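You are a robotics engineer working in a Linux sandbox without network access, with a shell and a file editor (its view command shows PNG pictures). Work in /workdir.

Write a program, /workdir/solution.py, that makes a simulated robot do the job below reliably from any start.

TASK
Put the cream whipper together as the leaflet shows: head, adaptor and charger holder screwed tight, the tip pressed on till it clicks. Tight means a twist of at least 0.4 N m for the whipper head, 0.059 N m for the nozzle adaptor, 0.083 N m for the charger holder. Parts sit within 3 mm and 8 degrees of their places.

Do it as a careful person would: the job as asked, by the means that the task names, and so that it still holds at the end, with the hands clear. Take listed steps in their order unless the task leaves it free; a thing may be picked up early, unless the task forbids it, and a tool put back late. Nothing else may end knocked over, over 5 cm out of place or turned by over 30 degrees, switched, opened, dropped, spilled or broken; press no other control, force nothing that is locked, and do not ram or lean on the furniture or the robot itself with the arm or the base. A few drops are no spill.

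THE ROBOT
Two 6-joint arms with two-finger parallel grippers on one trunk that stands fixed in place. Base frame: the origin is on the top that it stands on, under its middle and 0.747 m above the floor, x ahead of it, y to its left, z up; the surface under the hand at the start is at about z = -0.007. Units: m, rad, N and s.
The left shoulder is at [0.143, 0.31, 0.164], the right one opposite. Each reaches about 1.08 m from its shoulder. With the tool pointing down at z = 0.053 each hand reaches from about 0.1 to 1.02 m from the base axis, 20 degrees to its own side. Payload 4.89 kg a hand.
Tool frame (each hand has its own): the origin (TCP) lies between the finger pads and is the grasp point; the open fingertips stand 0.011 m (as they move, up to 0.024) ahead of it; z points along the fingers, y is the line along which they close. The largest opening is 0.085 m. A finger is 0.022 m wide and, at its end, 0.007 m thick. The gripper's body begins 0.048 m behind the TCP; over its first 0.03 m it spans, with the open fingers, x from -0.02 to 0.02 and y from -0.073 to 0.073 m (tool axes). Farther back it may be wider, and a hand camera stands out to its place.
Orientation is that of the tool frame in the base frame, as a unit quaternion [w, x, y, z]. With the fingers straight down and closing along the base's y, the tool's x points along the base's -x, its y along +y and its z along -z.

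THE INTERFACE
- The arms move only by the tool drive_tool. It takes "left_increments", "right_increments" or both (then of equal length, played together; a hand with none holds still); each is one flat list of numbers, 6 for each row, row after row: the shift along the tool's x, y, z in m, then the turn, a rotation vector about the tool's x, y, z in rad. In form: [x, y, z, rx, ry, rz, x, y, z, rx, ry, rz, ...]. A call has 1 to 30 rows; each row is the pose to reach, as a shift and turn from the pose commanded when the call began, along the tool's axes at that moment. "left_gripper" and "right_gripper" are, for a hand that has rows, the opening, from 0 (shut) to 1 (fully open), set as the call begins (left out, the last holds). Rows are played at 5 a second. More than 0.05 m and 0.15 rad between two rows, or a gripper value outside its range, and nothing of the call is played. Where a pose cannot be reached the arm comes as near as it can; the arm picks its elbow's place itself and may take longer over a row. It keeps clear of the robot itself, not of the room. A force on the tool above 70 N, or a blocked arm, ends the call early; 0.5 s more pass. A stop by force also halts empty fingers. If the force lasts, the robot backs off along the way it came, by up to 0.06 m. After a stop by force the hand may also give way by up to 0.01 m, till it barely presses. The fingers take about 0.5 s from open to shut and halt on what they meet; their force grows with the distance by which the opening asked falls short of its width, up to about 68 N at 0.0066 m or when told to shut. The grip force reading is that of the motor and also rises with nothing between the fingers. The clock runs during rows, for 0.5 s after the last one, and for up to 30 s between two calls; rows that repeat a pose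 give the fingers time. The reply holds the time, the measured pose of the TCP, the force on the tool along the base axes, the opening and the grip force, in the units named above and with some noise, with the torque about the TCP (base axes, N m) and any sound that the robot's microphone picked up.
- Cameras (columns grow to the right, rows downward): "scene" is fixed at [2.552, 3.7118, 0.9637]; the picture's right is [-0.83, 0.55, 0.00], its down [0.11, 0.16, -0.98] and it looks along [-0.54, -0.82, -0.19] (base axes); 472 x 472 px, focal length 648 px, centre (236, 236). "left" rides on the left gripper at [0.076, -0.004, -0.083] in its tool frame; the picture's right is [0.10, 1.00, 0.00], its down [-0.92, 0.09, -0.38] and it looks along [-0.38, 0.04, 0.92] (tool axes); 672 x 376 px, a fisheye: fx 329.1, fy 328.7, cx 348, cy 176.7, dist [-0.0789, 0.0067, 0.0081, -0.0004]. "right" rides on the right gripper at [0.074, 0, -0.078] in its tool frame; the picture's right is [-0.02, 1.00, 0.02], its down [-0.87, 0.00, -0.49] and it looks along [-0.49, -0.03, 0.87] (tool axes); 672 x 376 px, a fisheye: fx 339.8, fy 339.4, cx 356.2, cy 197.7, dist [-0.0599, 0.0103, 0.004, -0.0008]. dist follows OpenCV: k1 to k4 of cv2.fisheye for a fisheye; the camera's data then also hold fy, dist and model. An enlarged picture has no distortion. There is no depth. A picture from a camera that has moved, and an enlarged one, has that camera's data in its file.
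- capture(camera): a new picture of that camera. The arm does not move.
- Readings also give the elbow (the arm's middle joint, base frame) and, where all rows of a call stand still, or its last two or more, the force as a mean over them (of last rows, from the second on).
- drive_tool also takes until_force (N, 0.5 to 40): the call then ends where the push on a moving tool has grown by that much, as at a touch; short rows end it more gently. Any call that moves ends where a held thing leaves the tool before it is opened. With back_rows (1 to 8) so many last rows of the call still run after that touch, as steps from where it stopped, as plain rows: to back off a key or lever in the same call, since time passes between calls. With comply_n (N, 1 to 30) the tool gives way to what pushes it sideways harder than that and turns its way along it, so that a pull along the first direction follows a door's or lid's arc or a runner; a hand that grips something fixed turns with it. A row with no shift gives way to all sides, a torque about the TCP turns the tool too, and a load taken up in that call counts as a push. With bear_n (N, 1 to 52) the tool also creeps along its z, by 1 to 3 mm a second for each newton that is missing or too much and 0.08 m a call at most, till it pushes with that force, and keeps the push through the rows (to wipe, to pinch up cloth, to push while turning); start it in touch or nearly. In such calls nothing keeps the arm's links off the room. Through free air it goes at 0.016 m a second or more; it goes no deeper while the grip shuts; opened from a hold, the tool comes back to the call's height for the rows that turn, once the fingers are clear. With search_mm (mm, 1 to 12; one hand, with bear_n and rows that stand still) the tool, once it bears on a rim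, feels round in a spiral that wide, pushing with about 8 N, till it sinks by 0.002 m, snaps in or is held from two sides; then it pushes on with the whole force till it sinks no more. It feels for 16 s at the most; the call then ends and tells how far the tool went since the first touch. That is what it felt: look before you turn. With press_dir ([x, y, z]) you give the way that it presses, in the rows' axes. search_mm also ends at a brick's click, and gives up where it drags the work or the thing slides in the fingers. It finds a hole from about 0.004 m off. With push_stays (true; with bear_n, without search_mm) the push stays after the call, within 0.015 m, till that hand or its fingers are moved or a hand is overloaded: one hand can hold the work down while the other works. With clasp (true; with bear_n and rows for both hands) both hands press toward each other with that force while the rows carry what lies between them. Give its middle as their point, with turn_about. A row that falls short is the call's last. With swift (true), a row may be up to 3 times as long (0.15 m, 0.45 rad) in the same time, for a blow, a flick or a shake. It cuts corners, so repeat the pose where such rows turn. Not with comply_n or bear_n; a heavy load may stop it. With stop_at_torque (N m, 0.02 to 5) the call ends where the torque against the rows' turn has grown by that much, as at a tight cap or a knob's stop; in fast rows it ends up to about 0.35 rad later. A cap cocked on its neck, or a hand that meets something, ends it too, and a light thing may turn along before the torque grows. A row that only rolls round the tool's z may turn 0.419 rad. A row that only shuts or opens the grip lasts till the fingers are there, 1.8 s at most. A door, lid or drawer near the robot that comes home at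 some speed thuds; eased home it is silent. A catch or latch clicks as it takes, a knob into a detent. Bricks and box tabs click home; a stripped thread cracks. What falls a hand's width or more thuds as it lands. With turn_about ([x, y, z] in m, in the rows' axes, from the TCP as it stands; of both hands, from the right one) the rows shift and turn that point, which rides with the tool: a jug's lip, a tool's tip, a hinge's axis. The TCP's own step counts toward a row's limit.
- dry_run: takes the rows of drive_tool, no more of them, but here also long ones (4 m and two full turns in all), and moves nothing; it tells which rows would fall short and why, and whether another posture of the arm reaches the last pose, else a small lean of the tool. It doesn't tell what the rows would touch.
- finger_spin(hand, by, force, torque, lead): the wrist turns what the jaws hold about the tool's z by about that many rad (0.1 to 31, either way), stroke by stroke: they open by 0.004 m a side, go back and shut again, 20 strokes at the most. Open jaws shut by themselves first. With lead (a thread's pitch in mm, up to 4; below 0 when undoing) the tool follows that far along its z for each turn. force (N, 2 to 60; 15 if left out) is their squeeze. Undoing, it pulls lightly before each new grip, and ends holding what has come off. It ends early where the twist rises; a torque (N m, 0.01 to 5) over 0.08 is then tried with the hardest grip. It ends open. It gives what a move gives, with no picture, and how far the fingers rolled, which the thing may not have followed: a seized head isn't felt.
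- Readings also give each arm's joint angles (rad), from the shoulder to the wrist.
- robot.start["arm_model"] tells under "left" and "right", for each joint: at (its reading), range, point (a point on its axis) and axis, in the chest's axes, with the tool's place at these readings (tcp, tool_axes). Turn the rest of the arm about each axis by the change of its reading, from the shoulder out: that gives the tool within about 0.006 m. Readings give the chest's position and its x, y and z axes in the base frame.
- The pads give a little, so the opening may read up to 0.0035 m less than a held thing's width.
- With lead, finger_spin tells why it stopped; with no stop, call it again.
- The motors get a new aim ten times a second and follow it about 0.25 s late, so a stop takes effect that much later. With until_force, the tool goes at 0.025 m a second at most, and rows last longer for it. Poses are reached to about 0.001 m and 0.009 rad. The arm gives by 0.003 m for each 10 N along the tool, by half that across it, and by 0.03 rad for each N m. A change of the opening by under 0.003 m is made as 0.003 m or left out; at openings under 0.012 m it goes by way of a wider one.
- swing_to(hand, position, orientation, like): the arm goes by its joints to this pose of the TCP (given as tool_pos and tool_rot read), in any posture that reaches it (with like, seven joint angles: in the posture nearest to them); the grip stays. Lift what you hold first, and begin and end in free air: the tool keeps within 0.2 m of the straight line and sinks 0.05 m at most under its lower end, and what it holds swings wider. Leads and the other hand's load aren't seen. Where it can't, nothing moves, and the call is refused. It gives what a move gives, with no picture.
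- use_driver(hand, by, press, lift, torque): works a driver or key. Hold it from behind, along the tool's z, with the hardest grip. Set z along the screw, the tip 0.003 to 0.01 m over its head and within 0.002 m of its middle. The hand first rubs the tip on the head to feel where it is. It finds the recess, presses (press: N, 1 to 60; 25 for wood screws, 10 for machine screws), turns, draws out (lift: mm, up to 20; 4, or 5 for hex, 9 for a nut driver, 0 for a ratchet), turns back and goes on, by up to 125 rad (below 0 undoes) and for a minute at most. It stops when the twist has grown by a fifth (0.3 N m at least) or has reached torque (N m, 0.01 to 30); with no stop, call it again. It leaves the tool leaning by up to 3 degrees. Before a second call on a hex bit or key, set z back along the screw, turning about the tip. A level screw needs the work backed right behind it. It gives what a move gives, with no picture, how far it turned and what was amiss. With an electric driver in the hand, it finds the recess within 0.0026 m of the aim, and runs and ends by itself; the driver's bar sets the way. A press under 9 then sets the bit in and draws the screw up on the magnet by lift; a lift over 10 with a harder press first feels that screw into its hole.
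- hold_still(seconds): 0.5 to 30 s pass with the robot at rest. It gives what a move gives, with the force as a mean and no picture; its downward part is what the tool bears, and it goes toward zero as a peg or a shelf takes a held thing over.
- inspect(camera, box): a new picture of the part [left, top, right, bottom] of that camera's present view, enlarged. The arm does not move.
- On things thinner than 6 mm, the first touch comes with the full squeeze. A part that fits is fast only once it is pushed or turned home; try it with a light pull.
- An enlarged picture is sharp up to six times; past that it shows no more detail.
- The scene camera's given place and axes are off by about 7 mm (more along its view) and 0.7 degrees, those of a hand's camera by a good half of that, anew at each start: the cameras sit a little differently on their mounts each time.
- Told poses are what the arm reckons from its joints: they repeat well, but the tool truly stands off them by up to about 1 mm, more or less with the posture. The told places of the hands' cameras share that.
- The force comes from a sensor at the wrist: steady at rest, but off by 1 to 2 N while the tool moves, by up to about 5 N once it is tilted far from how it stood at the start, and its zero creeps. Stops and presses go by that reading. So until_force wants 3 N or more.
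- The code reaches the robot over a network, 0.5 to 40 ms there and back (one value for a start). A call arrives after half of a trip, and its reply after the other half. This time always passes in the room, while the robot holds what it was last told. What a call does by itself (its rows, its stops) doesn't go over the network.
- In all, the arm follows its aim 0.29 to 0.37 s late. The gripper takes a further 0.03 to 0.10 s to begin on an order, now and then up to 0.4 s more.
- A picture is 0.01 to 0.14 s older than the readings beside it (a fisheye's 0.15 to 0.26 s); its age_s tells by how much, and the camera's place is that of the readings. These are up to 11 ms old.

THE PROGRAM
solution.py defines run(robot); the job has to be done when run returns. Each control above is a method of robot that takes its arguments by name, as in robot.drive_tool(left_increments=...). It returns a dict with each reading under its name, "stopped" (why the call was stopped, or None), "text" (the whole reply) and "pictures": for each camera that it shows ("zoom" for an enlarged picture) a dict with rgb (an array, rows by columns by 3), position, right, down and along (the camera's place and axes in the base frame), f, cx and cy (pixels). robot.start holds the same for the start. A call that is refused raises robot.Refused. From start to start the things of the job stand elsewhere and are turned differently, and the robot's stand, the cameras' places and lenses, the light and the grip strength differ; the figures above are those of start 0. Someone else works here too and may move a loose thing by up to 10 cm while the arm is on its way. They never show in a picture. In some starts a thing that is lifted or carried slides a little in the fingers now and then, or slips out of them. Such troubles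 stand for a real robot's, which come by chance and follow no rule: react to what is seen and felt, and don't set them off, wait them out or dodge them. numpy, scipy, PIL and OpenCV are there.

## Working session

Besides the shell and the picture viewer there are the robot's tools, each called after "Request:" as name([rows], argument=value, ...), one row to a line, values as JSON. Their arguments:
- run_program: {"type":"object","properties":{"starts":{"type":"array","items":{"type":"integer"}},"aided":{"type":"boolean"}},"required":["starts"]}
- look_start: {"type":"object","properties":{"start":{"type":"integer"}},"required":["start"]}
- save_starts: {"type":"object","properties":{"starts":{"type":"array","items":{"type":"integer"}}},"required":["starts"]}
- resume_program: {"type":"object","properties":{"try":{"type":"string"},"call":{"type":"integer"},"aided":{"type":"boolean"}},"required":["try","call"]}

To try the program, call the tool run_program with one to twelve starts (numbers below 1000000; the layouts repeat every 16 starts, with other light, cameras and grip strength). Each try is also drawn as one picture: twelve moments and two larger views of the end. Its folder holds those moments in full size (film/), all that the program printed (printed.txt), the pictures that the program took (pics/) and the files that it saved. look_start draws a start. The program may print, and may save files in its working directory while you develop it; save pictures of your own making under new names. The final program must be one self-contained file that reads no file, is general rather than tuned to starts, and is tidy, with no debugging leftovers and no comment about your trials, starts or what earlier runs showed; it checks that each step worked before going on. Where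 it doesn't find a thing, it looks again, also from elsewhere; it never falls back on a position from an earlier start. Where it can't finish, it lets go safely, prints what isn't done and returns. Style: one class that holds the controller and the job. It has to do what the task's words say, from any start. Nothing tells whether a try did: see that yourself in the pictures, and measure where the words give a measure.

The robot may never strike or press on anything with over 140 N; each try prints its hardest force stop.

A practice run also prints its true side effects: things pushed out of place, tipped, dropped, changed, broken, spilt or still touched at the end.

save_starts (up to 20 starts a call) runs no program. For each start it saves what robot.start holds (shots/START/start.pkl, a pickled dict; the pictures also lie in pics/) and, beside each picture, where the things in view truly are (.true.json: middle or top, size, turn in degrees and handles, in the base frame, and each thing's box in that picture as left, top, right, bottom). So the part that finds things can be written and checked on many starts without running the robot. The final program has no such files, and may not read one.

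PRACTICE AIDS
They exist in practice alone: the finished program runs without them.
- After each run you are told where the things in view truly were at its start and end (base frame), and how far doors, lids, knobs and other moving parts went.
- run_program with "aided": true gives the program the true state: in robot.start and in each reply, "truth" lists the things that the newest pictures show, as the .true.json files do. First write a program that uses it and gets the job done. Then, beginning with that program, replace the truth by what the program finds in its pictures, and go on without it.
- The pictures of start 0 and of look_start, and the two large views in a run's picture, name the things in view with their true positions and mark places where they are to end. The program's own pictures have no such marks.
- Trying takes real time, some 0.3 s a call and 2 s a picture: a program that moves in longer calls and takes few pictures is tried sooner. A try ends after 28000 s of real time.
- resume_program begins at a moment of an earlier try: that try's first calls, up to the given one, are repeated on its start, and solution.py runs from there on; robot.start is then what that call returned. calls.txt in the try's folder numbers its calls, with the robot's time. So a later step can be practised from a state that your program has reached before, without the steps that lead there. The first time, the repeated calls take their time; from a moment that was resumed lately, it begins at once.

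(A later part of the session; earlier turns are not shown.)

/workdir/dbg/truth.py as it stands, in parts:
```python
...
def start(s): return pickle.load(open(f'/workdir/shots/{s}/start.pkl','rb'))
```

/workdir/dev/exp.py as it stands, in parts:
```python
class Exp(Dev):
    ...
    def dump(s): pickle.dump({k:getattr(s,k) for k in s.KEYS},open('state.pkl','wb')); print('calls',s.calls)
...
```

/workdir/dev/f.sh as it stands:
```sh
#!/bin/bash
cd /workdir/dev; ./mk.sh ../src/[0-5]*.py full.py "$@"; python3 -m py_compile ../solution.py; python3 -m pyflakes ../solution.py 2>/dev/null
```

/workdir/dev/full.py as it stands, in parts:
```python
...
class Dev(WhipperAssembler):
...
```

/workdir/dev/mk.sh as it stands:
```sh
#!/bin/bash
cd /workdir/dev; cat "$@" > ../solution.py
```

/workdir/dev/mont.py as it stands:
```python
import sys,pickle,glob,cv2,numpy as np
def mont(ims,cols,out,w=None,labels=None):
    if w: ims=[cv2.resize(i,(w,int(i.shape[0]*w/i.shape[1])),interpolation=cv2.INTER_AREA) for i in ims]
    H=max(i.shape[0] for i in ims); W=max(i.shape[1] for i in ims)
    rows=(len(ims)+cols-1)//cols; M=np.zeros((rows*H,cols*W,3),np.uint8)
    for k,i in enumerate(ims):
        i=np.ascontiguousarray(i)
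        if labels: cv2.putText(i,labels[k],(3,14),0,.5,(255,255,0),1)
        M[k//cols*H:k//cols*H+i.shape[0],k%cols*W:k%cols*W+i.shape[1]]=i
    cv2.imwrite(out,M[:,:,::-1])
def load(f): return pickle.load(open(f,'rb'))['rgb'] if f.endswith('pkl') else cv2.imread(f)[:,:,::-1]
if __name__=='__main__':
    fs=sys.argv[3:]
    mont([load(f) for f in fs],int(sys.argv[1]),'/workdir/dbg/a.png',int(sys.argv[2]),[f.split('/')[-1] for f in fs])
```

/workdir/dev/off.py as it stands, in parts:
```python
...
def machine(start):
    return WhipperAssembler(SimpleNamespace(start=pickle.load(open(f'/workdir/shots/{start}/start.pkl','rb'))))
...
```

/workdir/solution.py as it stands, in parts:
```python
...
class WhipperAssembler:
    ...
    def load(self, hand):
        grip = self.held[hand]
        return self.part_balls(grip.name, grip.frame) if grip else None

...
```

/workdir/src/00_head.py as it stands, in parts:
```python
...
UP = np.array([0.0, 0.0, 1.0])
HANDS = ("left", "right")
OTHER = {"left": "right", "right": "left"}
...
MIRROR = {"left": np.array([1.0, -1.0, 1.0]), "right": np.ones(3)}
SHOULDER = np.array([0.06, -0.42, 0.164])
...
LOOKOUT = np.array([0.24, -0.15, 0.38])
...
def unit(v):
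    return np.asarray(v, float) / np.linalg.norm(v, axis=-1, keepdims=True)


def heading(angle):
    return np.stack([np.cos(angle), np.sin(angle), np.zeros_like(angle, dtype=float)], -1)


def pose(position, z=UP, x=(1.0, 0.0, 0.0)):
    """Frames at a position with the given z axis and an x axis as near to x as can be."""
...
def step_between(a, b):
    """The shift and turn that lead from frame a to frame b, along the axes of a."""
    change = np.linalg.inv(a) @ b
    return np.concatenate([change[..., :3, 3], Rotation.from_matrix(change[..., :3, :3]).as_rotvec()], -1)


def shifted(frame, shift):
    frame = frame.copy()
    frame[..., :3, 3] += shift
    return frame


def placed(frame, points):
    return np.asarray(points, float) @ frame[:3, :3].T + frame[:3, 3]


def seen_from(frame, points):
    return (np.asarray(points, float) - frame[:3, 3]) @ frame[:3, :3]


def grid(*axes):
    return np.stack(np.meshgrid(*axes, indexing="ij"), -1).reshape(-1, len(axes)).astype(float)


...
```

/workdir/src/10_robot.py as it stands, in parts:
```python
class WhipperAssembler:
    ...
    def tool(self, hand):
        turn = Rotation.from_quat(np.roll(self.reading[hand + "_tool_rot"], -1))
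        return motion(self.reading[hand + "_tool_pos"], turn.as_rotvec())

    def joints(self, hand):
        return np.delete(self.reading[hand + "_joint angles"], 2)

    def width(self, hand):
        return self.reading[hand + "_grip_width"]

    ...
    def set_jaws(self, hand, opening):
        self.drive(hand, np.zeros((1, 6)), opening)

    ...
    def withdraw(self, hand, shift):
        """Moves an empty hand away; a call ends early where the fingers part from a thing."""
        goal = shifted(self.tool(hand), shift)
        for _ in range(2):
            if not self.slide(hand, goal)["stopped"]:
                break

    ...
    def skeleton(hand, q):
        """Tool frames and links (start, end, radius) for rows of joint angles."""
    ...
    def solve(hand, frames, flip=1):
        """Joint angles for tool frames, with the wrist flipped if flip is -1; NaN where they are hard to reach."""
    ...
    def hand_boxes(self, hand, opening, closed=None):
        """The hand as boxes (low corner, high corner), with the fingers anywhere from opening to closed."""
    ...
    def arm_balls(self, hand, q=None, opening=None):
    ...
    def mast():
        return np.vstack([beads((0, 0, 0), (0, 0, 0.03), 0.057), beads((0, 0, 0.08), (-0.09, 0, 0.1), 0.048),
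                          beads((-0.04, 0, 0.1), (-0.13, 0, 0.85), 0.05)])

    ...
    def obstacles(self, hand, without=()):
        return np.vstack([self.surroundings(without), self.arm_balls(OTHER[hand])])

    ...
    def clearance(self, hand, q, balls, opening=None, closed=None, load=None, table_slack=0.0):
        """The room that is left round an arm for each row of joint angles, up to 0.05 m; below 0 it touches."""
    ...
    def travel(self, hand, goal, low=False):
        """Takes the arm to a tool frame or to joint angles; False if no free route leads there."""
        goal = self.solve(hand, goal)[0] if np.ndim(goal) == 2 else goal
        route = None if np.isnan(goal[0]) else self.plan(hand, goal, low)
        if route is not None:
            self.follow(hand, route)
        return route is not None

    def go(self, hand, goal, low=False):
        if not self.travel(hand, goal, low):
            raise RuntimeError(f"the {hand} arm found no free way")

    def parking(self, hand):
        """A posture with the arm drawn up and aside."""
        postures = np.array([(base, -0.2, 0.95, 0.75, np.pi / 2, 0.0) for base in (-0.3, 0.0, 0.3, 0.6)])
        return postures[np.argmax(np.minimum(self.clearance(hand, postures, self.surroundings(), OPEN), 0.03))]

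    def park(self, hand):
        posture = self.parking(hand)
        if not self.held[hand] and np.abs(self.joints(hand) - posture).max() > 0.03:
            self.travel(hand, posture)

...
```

```bash
cd /workdir; diff <(cat runs/066_start1/solution.py | tail -60) /dev/null | tail -45 | cut -c1-220; ls runs/066_start1 | head; head -c 1500 runs/066_start1/log.txt; python3 - <<'E'
import pickle
s=pickle.load(open('/workdir/shots/0/start.pkl','rb'))
for j in s['arm_model']['right']['joints'] if 'joints' in s['arm_model']['right'] else s['arm_model']['right'].items(): print(j)
E
```

```text
<     tw = []
<     def tighten(s, n):
<         s.tw = []; r = super().tighten(n); s.log('TWIST', n, '%.2f' % r, s.tw); return r
<     def fasten(s, n):
<         try: super().fasten(n)
<         finally:
<             if 'truth' in s.robot.start and 'bottle' in s.parts: s.tag = n; s.zoom(s.helper, s.parts['bottle'][:3, 3] + UP * .165 * s.scale, .06)
<             if n in s.parts: s.log('HOME', n, mm(s.parts[n][2, 3] - s.seat(n, 2)[2]), s.off(n))
<     def persist(s, step, *a):
<         r = super().persist(step, *a); s.log('=====', step.__name__, *a, r, 'sim %.0fs real %.0fs' % (s.reading['time_s'], time.time() - s.t0))
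<         pickle.dump(s.state(), open(f'state{s.calls}.pkl', 'wb')); return r
< def run(robot):
<     try: Dev(robot).assemble()
<     except SystemExit: pass
< STATE='eJzsnQdYE1kXhrH3XrFiQZGSZDIlYrt2sHfXriAgKIIiqGDvotixi70XBARFQYMUUUSw90oSsGPv5T8JhFUuQ5mRCPvPd55nF3PvkDv3fu+cc7IuzCy8Ory/nkbTvI28ioyzcnGd4K3+sug4hwmuzk7eXlWd3MaOcxcNH+nsYisa6+bo6mDl4mLl7u1VeriL7UhnpwmuLm4jXb1XeXs
< 
< def run(robot):
<     import base64, zlib
<     Dev.SAVE = False; s = Dev(robot); n = s.calls; Dev.SAVE = True; t = s.truth
<     s.__dict__.update(pickle.loads(zlib.decompress(base64.b64decode(STATE)))); s.calls += n; s.truth.update(t); s.edge_distance = s.edge_distance.astype(float)
<     try: exp(s)
<     except SystemExit: pass
< 
< def exp(s):
<     s.log=lambda *a: None
<     W,Hh=s.worker,s.helper
<     s.set_jaws(W,0.07); s.withdraw(W,UP*0.08); s.held[W]=None
<     rng=np.random.default_rng(0); T=s.tool(W); Ht=s.tool(Hh)
<     frames,links=s.skeleton(Hh,s.joints(Hh))
<     sets={'L%d'%i:beads(a[0],b[0],r+0.012) for i,(a,b,r) in enumerate(links)}
<     allb=s.arm_balls(Hh); n=sum(len(v) for v in sets.values()); sets['hand']=allb[n:-8]; sets['cam']=allb[-8:]
<     for k in range(120):
<         tgt=placed(Ht,[rng.uniform(-0.02,0.05),rng.uniform(-0.12,0.12),rng.uniform(-0.3,0.05)])
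<         if k>60: a,b,_=links[rng.integers(0,6)]; tgt=a[0]+rng.uniform()*(b-a)[0]+rng.normal(size=3)*0.03
<         G=T@motion(turn=(rng.normal()*0.25,rng.normal()*0.25,rng.uniform(-1.45,1.45))); G[:3,3]=tgt
<         st=step_between(T,G); rows=np.outer(np.r_[0.3,np.linspace(0.4,1,29)],st)
<         try: r=s.robot.dry_run(**{W+'_increments':rows.ravel().tolist()})
<         except Exception as e: print(e); continue
<         m=re.search(r'row (\d+)[^;]*other arm',r['text'])
<         q=s.solve(W,np.array([T@motion(x[:3],x[3:]) for x in rows]))
<         c={n:s.clearance(W,q,b) for n,b in sets.items()}
<         if m:
<             i=int(m.group(1))-1; n=min(c,key=lambda n:c[n][i]); print('MEET',i,' '.join('%s:%.0f'%(n,c[n][i]*1e3) for n in c if c[n][i]<0.05))
<         
<         if k in (30,60,90): s.turn(W,T[:3,3],{30:2.5,60:-2.9,90:-1.5}[k]); T=s.tool(W)
calls.txt
film
film.png
pics
printed.txt
solution.py
('at', [0.74735, 0.17628, 0.0, 1.46119, 1.63782, 1.56853, 0.747])
('range', [[-2.96706, 2.96706], [-1.65806, 1.95477], [0.0, 0.0], [0.03491, 2.86234], [-1.15192, 4.76475], [-2.96706, 2.96706], [-3.05433, 3.05433]])
('point', [[0.06, -0.42, 0.0], [-0.0338, -0.3188, 0.0], [-0.0338, -0.3188, 0.0], [0.1099, -0.3642, 0.4185], [0.3968, -0.0984, 0.3924], [0.3104, -0.0052, 0.3924], [0.3836, 0.063, 0.2924]])
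('axis', [[0.0, 0.0, 1.0], [-0.6797, 0.7335, 0.0], [0.0, 0.0, 0.0], [-0.6797, 0.7335, 0.0], [0.6797, -0.7335, 0.0], [-0.7335, -0.6797, -0.0003], [-0.0013, 0.0019, -1.0]])
('slides', [False, False, False, False, False, False, False])
('tcp', [0.3835, 0.0632, 0.1503])
('tool_axes', [[-1.0, -0.0004, 0.0013], [-0.0004, 1.0, 0.0019], [-0.0013, 0.0019, -1.0]])head: cannot open 'runs/066_start1/log.txt' for reading: No such file or directory
```

```bash
cd /workdir/dev; cat > x1.py <<'E'

def run(robot):
    Dev.SAVE = False; s = Dev(robot); s.log = lambda *a: None
    rng = np.random.default_rng(int(abs(s.tool('left')[0, 3]) * 1e6)); out = []
    s.walls = [(np.array([1., 0, 0]), 0.66)]
    slab = np.insert(grid(np.arange(0.1, 0.7, .05), np.arange(-.55, .56, .05), [0.1]), 3, 0.04, axis=1)
    slab = slab[np.hypot(slab[:, 0] - .06, np.abs(slab[:, 1]) - .42) > .3]
    leaf = np.insert(grid([.5, .58, .66], np.arange(-.5, .56, .05), [0.15, 0.25]), 3, 0.05, axis=1)
    s.clutter = np.vstack([slab, leaf]); far = np.array([[5., 5, 5, .1]])
    for hand in HANDS: s.withdraw(hand, UP * max(LOOKOUT[2] - 0.01 - s.tool(hand)[2, 3], 0))
    for hand in sorted(HANDS, key=lambda hand: -s.tool(hand)[1, 3] * MIRROR[hand][1]): s.go(hand, pose(LOOKOUT * MIRROR[hand], -UP, (-1, 0, 0)))
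    for rnd in range(6):
        W = HANDS[rnd % 2]; Hh = OTHER[W]
        s.park(W); s.park(Hh); s.set_jaws(W, rng.choice([0.0, 0.04, 0.085])); s.set_jaws(Hh, 0.057)
        for _ in range(200):
            g = pose(np.array([rng.uniform(.15, .38), rng.uniform(-.25, .1), .25]) * MIRROR[Hh], heading(rng.uniform(0, 6.3)) - UP * (rnd > 3) * 2, UP + [.01, 0, 0])
            q = s.solve(Hh, g)
            if s.clearance(Hh, q, s.obstacles(Hh))[0] > 0.04:
                try:
                    if s.travel(Hh, q[0]): break
                except RuntimeError: break
        T = s.tool(W); q0 = s.joints(W); Ht = s.tool(Hh); links = s.skeleton(Hh, s.joints(Hh))[1]
        balls = np.vstack([s.arm_balls(Hh), s.mast()]); walls, s.walls, s.table = s.walls, [], -1
        n = 0; t0 = time.time()
        while n < 90 and time.time() - t0 < 420:
            kind = (0, 0, 1, 1, 2, 3)[n % 6]
            if kind == 0: tgt = placed(Ht, [rng.uniform(0.0, 0.2), rng.uniform(-0.1, 0.1), rng.uniform(-0.2, 0.08)])
            elif kind == 1: a, b, _ = links[rng.integers(0, 7)]; tgt = a[0] + rng.uniform() * (b - a)[0] + rng.normal(size=3) * 0.12 - UP * 0.1
            elif kind == 2: tgt = (SHOULDER * [1, 1, 0] + heading(rng.uniform(-1, 2.2)) * rng.uniform(.08, .25)) * MIRROR[W] + UP * rng.uniform(0, .3)
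            else: tgt = np.array([rng.uniform(-.1, .2), rng.uniform(-.2, .2), rng.uniform(0, .35)])
            lean = rng.uniform(0, 1.6)
            G = pose(tgt, heading(rng.uniform(0, 6.3)) * np.sin(lean) - UP * np.cos(lean), rng.normal(size=3))
            ways = unit(rng.normal(size=(8, 3)))
            c = s.clearance(W, s.solve(W, np.array([G] + [shifted(G, w * .09) for w in ways])), balls)
            if not (-0.03 < c[0] < -0.005 and c[1:].max() > 0.049): continue
            Fs = np.array([shifted(G, ways[np.argmax(c[1:])] * x) for x in np.linspace(.1, -.01, 23)]); Q = s.solve(W, Fs)
            if np.isnan(Q).any() or np.abs(np.diff(Q, axis=0)).max() > .2: continue
            if s.clearance(W, np.linspace(q0, Q[0], 25), balls).min() < 0.035: continue
            Q = np.vstack([np.linspace(q0, Q[0], 9)[1:-1], Q]); rows = step_between(T, s.skeleton(W, Q)[0])
            if np.abs(rows).max() > 1.5:
                continue
            try: r = s.robot.dry_run(**{W + '_increments': rows.ravel().tolist()})
            except Exception as e: print(e); n += 1; continue
            out.append(dict(hand=W, Q=Q, other=s.joints(Hh), text=r['text'], kind=kind, w=s.width(W), wo=s.width(Hh), mount=s.mount)); n += 1
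            if n % 15 == 0:
                s.walls, s.table = walls, -.005
                for _ in range(50):
                    q = s.parking(W) + np.array([rng.uniform(0, .5), rng.uniform(-.1, .1), rng.uniform(0, .6), rng.uniform(-.5, 1), rng.uniform(-.8, .8), rng.uniform(-2.5, 2.5)])
                    if s.clearance(W, q, s.obstacles(W))[0] > .049:
                        try:
                            if s.travel(W, q): break
                        except RuntimeError: break
                T = s.tool(W); q0 = s.joints(W); s.walls, s.table = [], -1
        s.walls, s.table = walls, -.005
        print(rnd, n, time.time() - t0); pickle.dump(out, open('probe.pkl', 'wb'))
E
./f.sh x1.py
```

```text
(no output)
```

Request:
run_program(starts=[98,100,104], aided=true)

```text
start 98: the program ran to its end; ended at 617 s after 593 calls; force stops 0; side effects: none; picture: runs/068_start98/film.png
truly, at the start (base frame, m): whipper bottle middle [0.174, -0.05, 0.055], turned 169.0 degrees; head gasket middle [0.218, 0.086, -0.001], turned 171.0 degrees; valve piston middle [0.472, 0.073, 0.005], turned -18.0 degrees; gas charger middle [0.291, 0.095, 0.024], turned -32.0 degrees; whipper head middle [0.392, 0.113, 0.014], turned -67.0 degrees; nozzle adaptor middle [0.106, 0.025, 0.003], turned -166.0 degrees; charger holder middle [0.251, 0.317, 0.006], turned 2.0 degrees; piping tip middle [0.243, -0.054, 0.002], turned 50.0 degrees; leaflet middle [0.616, 0.045, 0.135], turned -85.0 degrees; grey drying board middle [0.341, -0.067, 0.001], turned -56.0 degrees
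truly, at the end (base frame, m): whipper bottle middle [0.174, -0.05, 0.055], turned 169.0 degrees; head gasket middle [0.218, 0.086, -0.001], turned 171.0 degrees; valve piston middle [0.472, 0.073, 0.005], turned -18.0 degrees; gas charger middle [0.291, 0.095, 0.024], turned -32.0 degrees; whipper head middle [0.392, 0.113, 0.014], turned -67.0 degrees; nozzle adaptor middle [0.106, 0.025, 0.003], turned -166.0 degrees; charger holder middle [0.251, 0.317, 0.006], turned 2.0 degrees; piping tip middle [0.243, -0.054, 0.002], turned 50.0 degrees; grey drying board middle [0.341, -0.067, 0.001], turned -56.0 degrees; leaflet middle [0.616, 0.045, 0.135], turned -85.0 degrees
0 90 70.50590372085571
1 90 75.610267162323
2 90 79.247633934021
3 90 95.51796245574951
4 90 112.52113556861877
5 49 420.00068831443787

start 100: the program ran to its end; ended at 594 s after 561 calls; force stops 0; side effects: none; picture: runs/068_start100/film.png
truly, at the start (base frame, m): whipper bottle middle [0.486, 0.048, 0.059], turned -116.0 degrees; head gasket middle [0.139, -0.089, 0.003], turned 52.0 degrees; valve piston middle [0.223, -0.036, 0.009], turned -76.0 degrees; gas charger middle [0.336, 0.076, 0.029], turned 50.0 degrees; whipper head middle [0.286, 0.154, 0.018], turned -163.0 degrees; nozzle adaptor middle [0.14, -0.265, 0.008], turned -116.0 degrees; charger holder middle [0.429, 0.273, 0.01], turned 47.0 degrees; piping tip middle [0.364, 0.136, 0.006], turned 10.0 degrees; leaflet middle [0.668, 0.091, 0.128], turned -86.0 degrees; grey drying board middle [0.286, -0.143, 0.006], turned -37.0 degrees
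truly, at the end (base frame, m): whipper bottle middle [0.486, 0.048, 0.059], turned -116.0 degrees; head gasket middle [0.139, -0.089, 0.003], turned 52.0 degrees; valve piston middle [0.223, -0.036, 0.009], turned -76.0 degrees; gas charger middle [0.336, 0.076, 0.029], turned 50.0 degrees; whipper head middle [0.286, 0.154, 0.018], turned -163.0 degrees; nozzle adaptor middle [0.14, -0.265, 0.008], turned -116.0 degrees; charger holder middle [0.429, 0.273, 0.01], turned 47.0 degrees; piping tip middle [0.364, 0.136, 0.006], turned 10.0 degrees; leaflet middle [0.668, 0.091, 0.128], turned -86.0 degrees; grey drying board middle [0.286, -0.143, 0.006], turned -37.0 degrees
0 90 60.76587748527527
1 90 73.0879716873169
2 90 86.0875358581543
3 90 71.68798518180847
4 29 420.0017960071564
5 90 87.20074796676636

start 104: the program ran to its end; ended at 676 s after 632 calls; force stops 0; side effects: none; picture: runs/068_start104/film.png
truly, at the start (base frame, m): whipper bottle middle [0.396, 0.245, 0.061], turned 3.0 degrees; head gasket middle [0.269, 0.161, 0.001], turned 62.0 degrees; valve piston middle [0.428, 0.169, 0.008], turned 143.0 degrees; gas charger middle [0.316, 0.138, 0.028], turned 84.0 degrees; whipper head middle [0.153, 0.007, 0.017], turned -73.0 degrees; nozzle adaptor middle [0.352, 0.158, 0.006], turned 72.0 degrees; charger holder middle [0.065, 0.104, 0.009], turned 92.0 degrees; piping tip middle [0.182, 0.204, 0.004], turned -178.0 degrees; grey drying board middle [0.34, -0.039, 0.004], turned -133.0 degrees; leaflet middle [0.607, 0.249, 0.122], turned -84.0 degrees
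truly, at the end (base frame, m): whipper bottle middle [0.396, 0.245, 0.061], turned 3.0 degrees; head gasket middle [0.269, 0.161, 0.001], turned 62.0 degrees; valve piston middle [0.428, 0.169, 0.008], turned 143.0 degrees; gas charger middle [0.316, 0.138, 0.028], turned 84.0 degrees; whipper head middle [0.153, 0.007, 0.017], turned -73.0 degrees; nozzle adaptor middle [0.352, 0.158, 0.006], turned 72.0 degrees; charger holder middle [0.065, 0.104, 0.009], turned 92.0 degrees; piping tip middle [0.182, 0.204, 0.004], turned -178.0 degrees; grey drying board middle [0.34, -0.039, 0.004], turned -133.0 degrees; leaflet middle [0.607, 0.249, 0.122], turned -84.0 degrees
0 90 62.955408334732056
1 90 57.20526051521301
2 90 396.99128007888794
3 90 104.38514184951782
4 90 218.79761934280396
5 90 69.61223101615906
```

```bash
cd /workdir/dev; cat > /tmp/a.py <<'E'
exec(open('off.py').read())
import re,collections
D=[d for f in glob.glob('/workdir/runs/068_*/probe.pkl') for d in pickle.load(open(f,'rb'))]
print(len(D)); print(D[0]['text'][:700]); 
C=collections.Counter()
for d in D:
    m=re.findall(r'row (\d+): ([^;]*); short by ([\d.]+) m',d['text']); d['m']=m
    C[(d['kind'],m[0][1] if m else None, bool(m and int(m[0][0])<=8))]+=1
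for k in sorted(C,key=str): print(k,C[k])
E
python3 - < /tmp/a.py
```

```text
1518
every row is in reach
(0, 'the arm would meet the other arm', False) 137
(0, None, False) 370
(1, "the arm would meet the robot's body", False) 7
(1, 'the arm would meet the other arm', False) 254
(1, None, False) 245
(2, "the arm would meet the robot's body", False) 203
(2, 'the arm would meet the other arm', False) 4
(2, None, False) 46
(3, "the arm would meet the robot's body", False) 63
(3, 'the arm would meet the other arm', False) 32
(3, None, False) 157
```

```bash
cd /workdir/dev; cat > cm.py <<'E'
exec(open('off.py').read())
import re,collections
D=[d for f in sorted(glob.glob('/workdir/runs/068_*/probe.pkl')) for d in pickle.load(open(f,'rb'))]
m=machine(0)
for d in D:
    x=re.findall(r'row (\d+): ([^;]*); short by ([\d.]+) m',d['text']); d['why']=x[0][1][19:] if x else None; d['i']=int(x[0][0])-1 if x else None; d['short']=float(x[0][2]) if x else None
def pts(h,q):
    F,L=m.skeleton(h,q); z=F[:,:3,2]
    return dict(B=L[0][0]-UP*.044,S0=L[0][0]+UP*.12,S=L[2][0],E=L[2][1],E0=L[4][0],W=L[4][1],K=L[5][1],C=L[6][1],Fl=L[6][1]+.1*z,G=F[:,:3,3]-.06*z,T=F[:,:3,3],cam=F[:,:3,3]+F[:,:3,:3]@np.array([.08,0,-.095]))
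def sd(a,b,c,d):
    t=np.linspace(0,1,41)[None,:,None]; P=a[:,None]+t*(b-a)[:,None]; o=P-c[:,None]; s=(d-c)[:,None]
    k=np.clip((o*s).sum(2)/((s*s).sum(2)+1e-12),0,1); return np.linalg.norm(o-k[...,None]*s,axis=2).min(1)
E
cat > /tmp/a.py <<'E'
exec(open('cm.py').read())
print([d['text'][:400] for d in D if d['why']][0]); print(np.percentile([d['short'] for d in D if d['why']],[0,10,50,90,100]))
segs=['S0-S','S-E','E-E0','E0-W','W-K','K-C','C-Fl','Fl-G','G-T','cam-cam']
X=[];free=[]
for d in D:
    if d['why'] not in (None,'the other arm'): continue
    i=d['i']; Q=d['Q']
    if i is None: q=Q[-2]
    else: f=i-d['short']/.005; q=np.array([np.interp(f,np.arange(30),c) for c in Q.T])
    a=pts(d['hand'],q); b=pts(OTHER[d['hand']],d['other'])
    M=np.array([[sd(*[a[k] for k in s.split('-')],*[b[k] for k in t.split('-')])[0] for t in segs] for s in segs]); M=np.minimum(M,M.T)
    X.append(M); free.append(i is None)
X=np.array(X); free=np.array(free); print(segs); lo=np.sort(X,0)[1]; print((lo*1e3).astype(int))
print((X[~free]<lo+.004).sum(0))
ex=(X[~free]-lo).min((1,2)); print(np.percentile(ex,[10,50,75,90,95,99,100]))
E
python3 - < /tmp/a.py
```

```text
left hand would fall short: row 30 (row 30: the arm would meet the other arm; short by 0.005 m and 0.0 rad; no clear posture reaches the last pose from here; it does with the tool turned by [-0.436, 0.192, 0.227] rad about the base axes)
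[0.003 0.003 0.006 0.007 0.008]
['S0-S', 'S-E', 'E-E0', 'E0-W', 'W-K', 'K-C', 'C-Fl', 'Fl-G', 'G-T', 'cam-cam']
[[568 380 380 351 264 220 162 135 113 115]
 [380 280 280 223 136 125 119 103  76  68]
 [380 280 282 223 143 130 126 132  96 109]
 [351 223 223 214 123 115 111  93  60  64]
 [264 136 143 123  94  85  86  83  59  58]
 [220 125 130 115  85  80  78  82  57  58]
 [162 119 126 111  86  78  78  74  47  56]
 [135 103 132  93  83  82  74  70  33  33]
 [113  76  96  60  59  57  47  33  11  11]
 [115  68 109  64  58  58  56  33  11  19]]
[[0 1 1 1 2 2 1 1 2 1]
 [1 1 1 1 1 3 2 1 3 2]
 [1 1 1 1 2 3 3 3 1 2]
 [1 1 1 2 2 3 3 2 4 2]
 [2 1 2 2 2 3 4 2 2 5]
 [2 3 3 3 3 4 2 6 3 9]
 [1 2 3 3 4 2 2 1 1 5]
 [1 1 3 2 2 6 1 0 0 0]
 [2 3 1 4 2 3 1 0 0 0]
 [1 2 2 2 5 9 5 0 0 0]]
[0.     0.0198 0.0292 0.0373 0.0426 0.0535 0.0595]
```

```bash
cd /workdir/dev; cat >> cm.py <<'E'
def comps(h,q,w):
    """named components as dense balls"""
    F,L=m.skeleton(h,q); out={}
    for i,(a,b,r) in enumerate(L): out['L%d'%i]=np.c_[np.linspace(a[0],b[0],40),np.full(40,r)]
    for i,(lo,hi) in enumerate(m.hand_boxes(h,w)):
        P=placed(F[0],grid(*[np.linspace(a,b,int((b-a)/.008)+2) for a,b in zip(lo,hi)])); k='fing' if i<8 else ('body','base','plug','cam')[i-8]
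        out[k]=np.vstack([out.get(k,np.zeros((0,4))),np.c_[P,np.zeros(len(P))]])
    return out
from scipy.spatial.distance import cdist
def near(A,B,skip=lambda a,b:False):
    r=[]
    for a in A:
        for b in B:
            if skip(a,b): continue
            M=cdist(A[a][:,:3],B[b][:,:3])-A[a][:,3:]-B[b][:,3]; i,j=np.unravel_index(M.argmin(),M.shape); r.append((M.min(),a,b,A[a][i,:3],B[b][j,:3],i,j))
    return sorted(r,key=lambda x:x[0])
def bq(d):
    f=d['i']-d['short']/.005; return np.array([np.interp(f,np.arange(30),c) for c in d['Q'].T])
E
cat > /tmp/a.py <<'E'
exec(open('cm.py').read())
R=collections.defaultdict(list)
for d in D:
    if not d['why']: continue
    m.mount=d['mount']; h=d['hand']; q=bq(d); A=comps(h,q,d['w'])
    if d['why']=='the other arm': B=comps(OTHER[h],d['other'],d['wo']); r=near(A,B)
    else:
        B={'mast':m.mast(),'own0':A['L0'],'own1':A['L1'],'own2':A['L2'],'oth0':comps(OTHER[h],d['other'],d['wo'])['L0']}; r=near(A,B,lambda a,b:b[:3]=='own' and a in('L0','L1','L2','L3','L4'))
    c=m.clearance(h,q,np.vstack([m.mast(),m.arm_balls(OTHER[h],d['other'],d['wo'])]),d['w']) if 0 else 0
    R[(d['why'][4:9],)+tuple(sorted(r[0][1:3]))].append(r[0][0])
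for k in sorted(R): print(k,len(R[k]),np.percentile(R[k],[0,25,50,75,100]).round(3)*1e3)
E
python3 - < /tmp/a.py
```

```text
('other', 'L0', 'fing') 1 [11. 11. 11. 11. 11.]
('other', 'L1', 'body') 3 [-3. -2.  0.  1.  2.]
('other', 'L2', 'body') 4 [-8. -3.  3.  8.  8.]
('other', 'L2', 'cam') 5 [-14.  -9.  -9.   2.   7.]
('other', 'L2', 'fing') 10 [-7. -2.  7. 10. 17.]
('other', 'L3', 'L6') 4 [-3.  3. 16. 28. 30.]
('other', 'L3', 'L7') 8 [-9. -1.  4.  8. 22.]
('other', 'L3', 'base') 2 [ 7.  8.  9. 10. 11.]
('other', 'L3', 'body') 11 [-7. -3.  0.  3. 17.]
('other', 'L3', 'cam') 15 [-20.  -1.   4.  13.  21.]
('other', 'L3', 'fing') 14 [-9. -2.  4. 15. 26.]
('other', 'L3', 'plug') 3 [11. 13. 14. 15. 16.]
('other', 'L4', 'body') 3 [-3.  4. 10. 19. 28.]
('other', 'L4', 'cam') 6 [-13.  -7.  -0.   5.  12.]
('other', 'L4', 'fing') 36 [-2.  1.  3. 13. 22.]
('other', 'L4', 'plug') 1 [-1. -1. -1. -1. -1.]
('other', 'L5', 'L6') 2 [ 6.  9. 12. 16. 19.]
('other', 'L5', 'L7') 1 [-1. -1. -1. -1. -1.]
('other', 'L5', 'body') 6 [-2.  5.  6.  8. 24.]
('other', 'L5', 'cam') 7 [-13.  -1.   8.  10.  14.]
('other', 'L5', 'fing') 20 [-2.  6. 10. 19. 28.]
('other', 'L5', 'plug') 2 [15. 16. 17. 18. 19.]
('other', 'L6', 'L6') 1 [-3. -3. -3. -3. -3.]
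('other', 'L6', 'L7') 9 [-6. -6. -2.  2.  3.]
('other', 'L6', 'base') 6 [-14. -13. -11.  -9.  -2.]
('other', 'L6', 'body') 29 [-17.  -9.  -5.  -2.   1.]
('other', 'L6', 'cam') 16 [-17. -11.  -8.  -4.  21.]
('other', 'L6', 'fing') 78 [-6. -2.  0.  3. 15.]
('other', 'L6', 'plug') 11 [-5. -3. -2.  1.  4.]
('other', 'L7', 'L7') 5 [-4. -3. -0.  0.  1.]
('other', 'L7', 'base') 2 [-6. -6. -6. -6. -6.]
('other', 'L7', 'body') 23 [-17. -12.  -7.  -4.  -0.]
('other', 'L7', 'cam') 15 [-17. -14. -12.  -5.   1.]
('other', 'L7', 'fing') 58 [-15.  -5.  -2.   1.  14.]
('other', 'L7', 'plug') 8 [-4. -3. -0.  1.  3.]
('other', 'body', 'fing') 1 [1. 1. 1. 1. 1.]
('other', 'cam', 'cam') 1 [1. 1. 1. 1. 1.]
('robot', 'L3', 'mast') 7 [-19. -12. -11.   3.   8.]
('robot', 'L7', 'mast') 2 [-15. -10.  -5.   0.   5.]
('robot', 'body', 'mast') 7 [-31. -25. -17. -16.  -5.]
('robot', 'body', 'own0') 1 [5. 5. 5. 5. 5.]
('robot', 'body', 'own1') 50 [-4.  5. 10. 18. 35.]
('robot', 'cam', 'mast') 5 [-27. -24. -16. -14. -13.]
('robot', 'cam', 'own1') 38 [-16.   2.   5.   9.  16.]
('robot', 'cam', 'own2') 1 [11. 11. 11. 11. 11.]
('robot', 'fing', 'mast') 20 [-21. -17.  -9.  -5.   3.]
('robot', 'fing', 'own0') 21 [ 1. 13. 20. 34. 38.]
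('robot', 'fing', 'own1') 88 [-4. 10. 15. 21. 27.]
('robot', 'fing', 'own2') 22 [-5. 15. 19. 22. 24.]
('robot', 'mast', 'plug') 6 [-20. -18. -12. -11. -11.]
('robot', 'own1', 'plug') 5 [11. 20. 20. 23. 24.]
```

```bash
cd /workdir/dev; cat > /tmp/a.py <<'E'
exec(open('cm.py').read())
def lf(h,q):
    """link frames (mirrored to right): shoulder, upper arm, forearm, wrist1"""
    p={k:v[0]*MIRROR[h] for k,v in pts(h,q).items()}; side=heading(q[0]+np.pi/2)
    return [pose(p['S0'],UP,side),pose(p['S0'],p['E']-p['S'],side),pose(p['E0']-.007*side,p['W']-p['E0'],side),pose(p['K'],p['C']-p['K'],side)]
S=[]
for d in D:
    if not d['why']: continue
    m.mount=d['mount']; h=d['hand']; q=bq(d); A=comps(h,q,d['w']); o=OTHER[h]
    if d['why']=='the other arm':
        B=comps(o,d['other'],d['wo']); r=near(A,B)[0]
        if r[1]=='fing' and r[2][0]=='L': S.append((int(r[2][1]),r[3]*MIRROR[o],lf(o,d['other']),r[0]))
        if r[2]=='fing' and r[1][0]=='L': S.append((int(r[1][1]),r[4]*MIRROR[h],lf(h,q),r[0]))
    else:
        B={'mast':m.mast(),'own0':A['L0'],'own1':A['L1'],'own2':A['L2']}; r=near(A,B,lambda a,b:b[:3]=='own' and a in('L0','L1','L2','L3','L4'))[0]
        if r[1]=='fing' and r[2]!='mast': S.append((int(r[2][3]),r[3]*MIRROR[h],lf(h,q),r[0]))
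ims=[]
for name,ks,f in (('sh',(0,),0),('up',(1,2,3),1),('fore',(3,4,5),2),('w1',(5,6),3)):
    P=np.array([seen_from(s[2][f],s[1]) for s in S if s[0] in ks]); g=[s[3] for s in S if s[0] in ks]
    im=np.full((800,1100,3),255,np.uint8)
    for ox,(a,b) in ((150,(0,2)),(550,(1,2)),(850,(0,1))):
        for v in range(-200,600,50): cv2.line(im,(ox-120,600-v),(ox+220,600-v),(0,0,0) if v==0 else (220,220,220))
        for v in range(-100,250,50): cv2.line(im,(ox+v,0),(ox+v,800),(0,0,0) if v==0 else (220,220,220))
        for p,x in zip(P,g): cv2.circle(im,(int(ox+p[a]*1e3),int(600-p[b]*1e3)),4,(0,0,255) if x>.018 else (0,160,0) if x>.008 else (255,0,0),-1)
    cv2.imwrite(f'/tmp/w_{name}.png',im)
E
rm /tmp/w_*; python3 - < /tmp/a.py; python3 mont.py 2 800 /tmp/w_*.png
```

```text
(no output)
```

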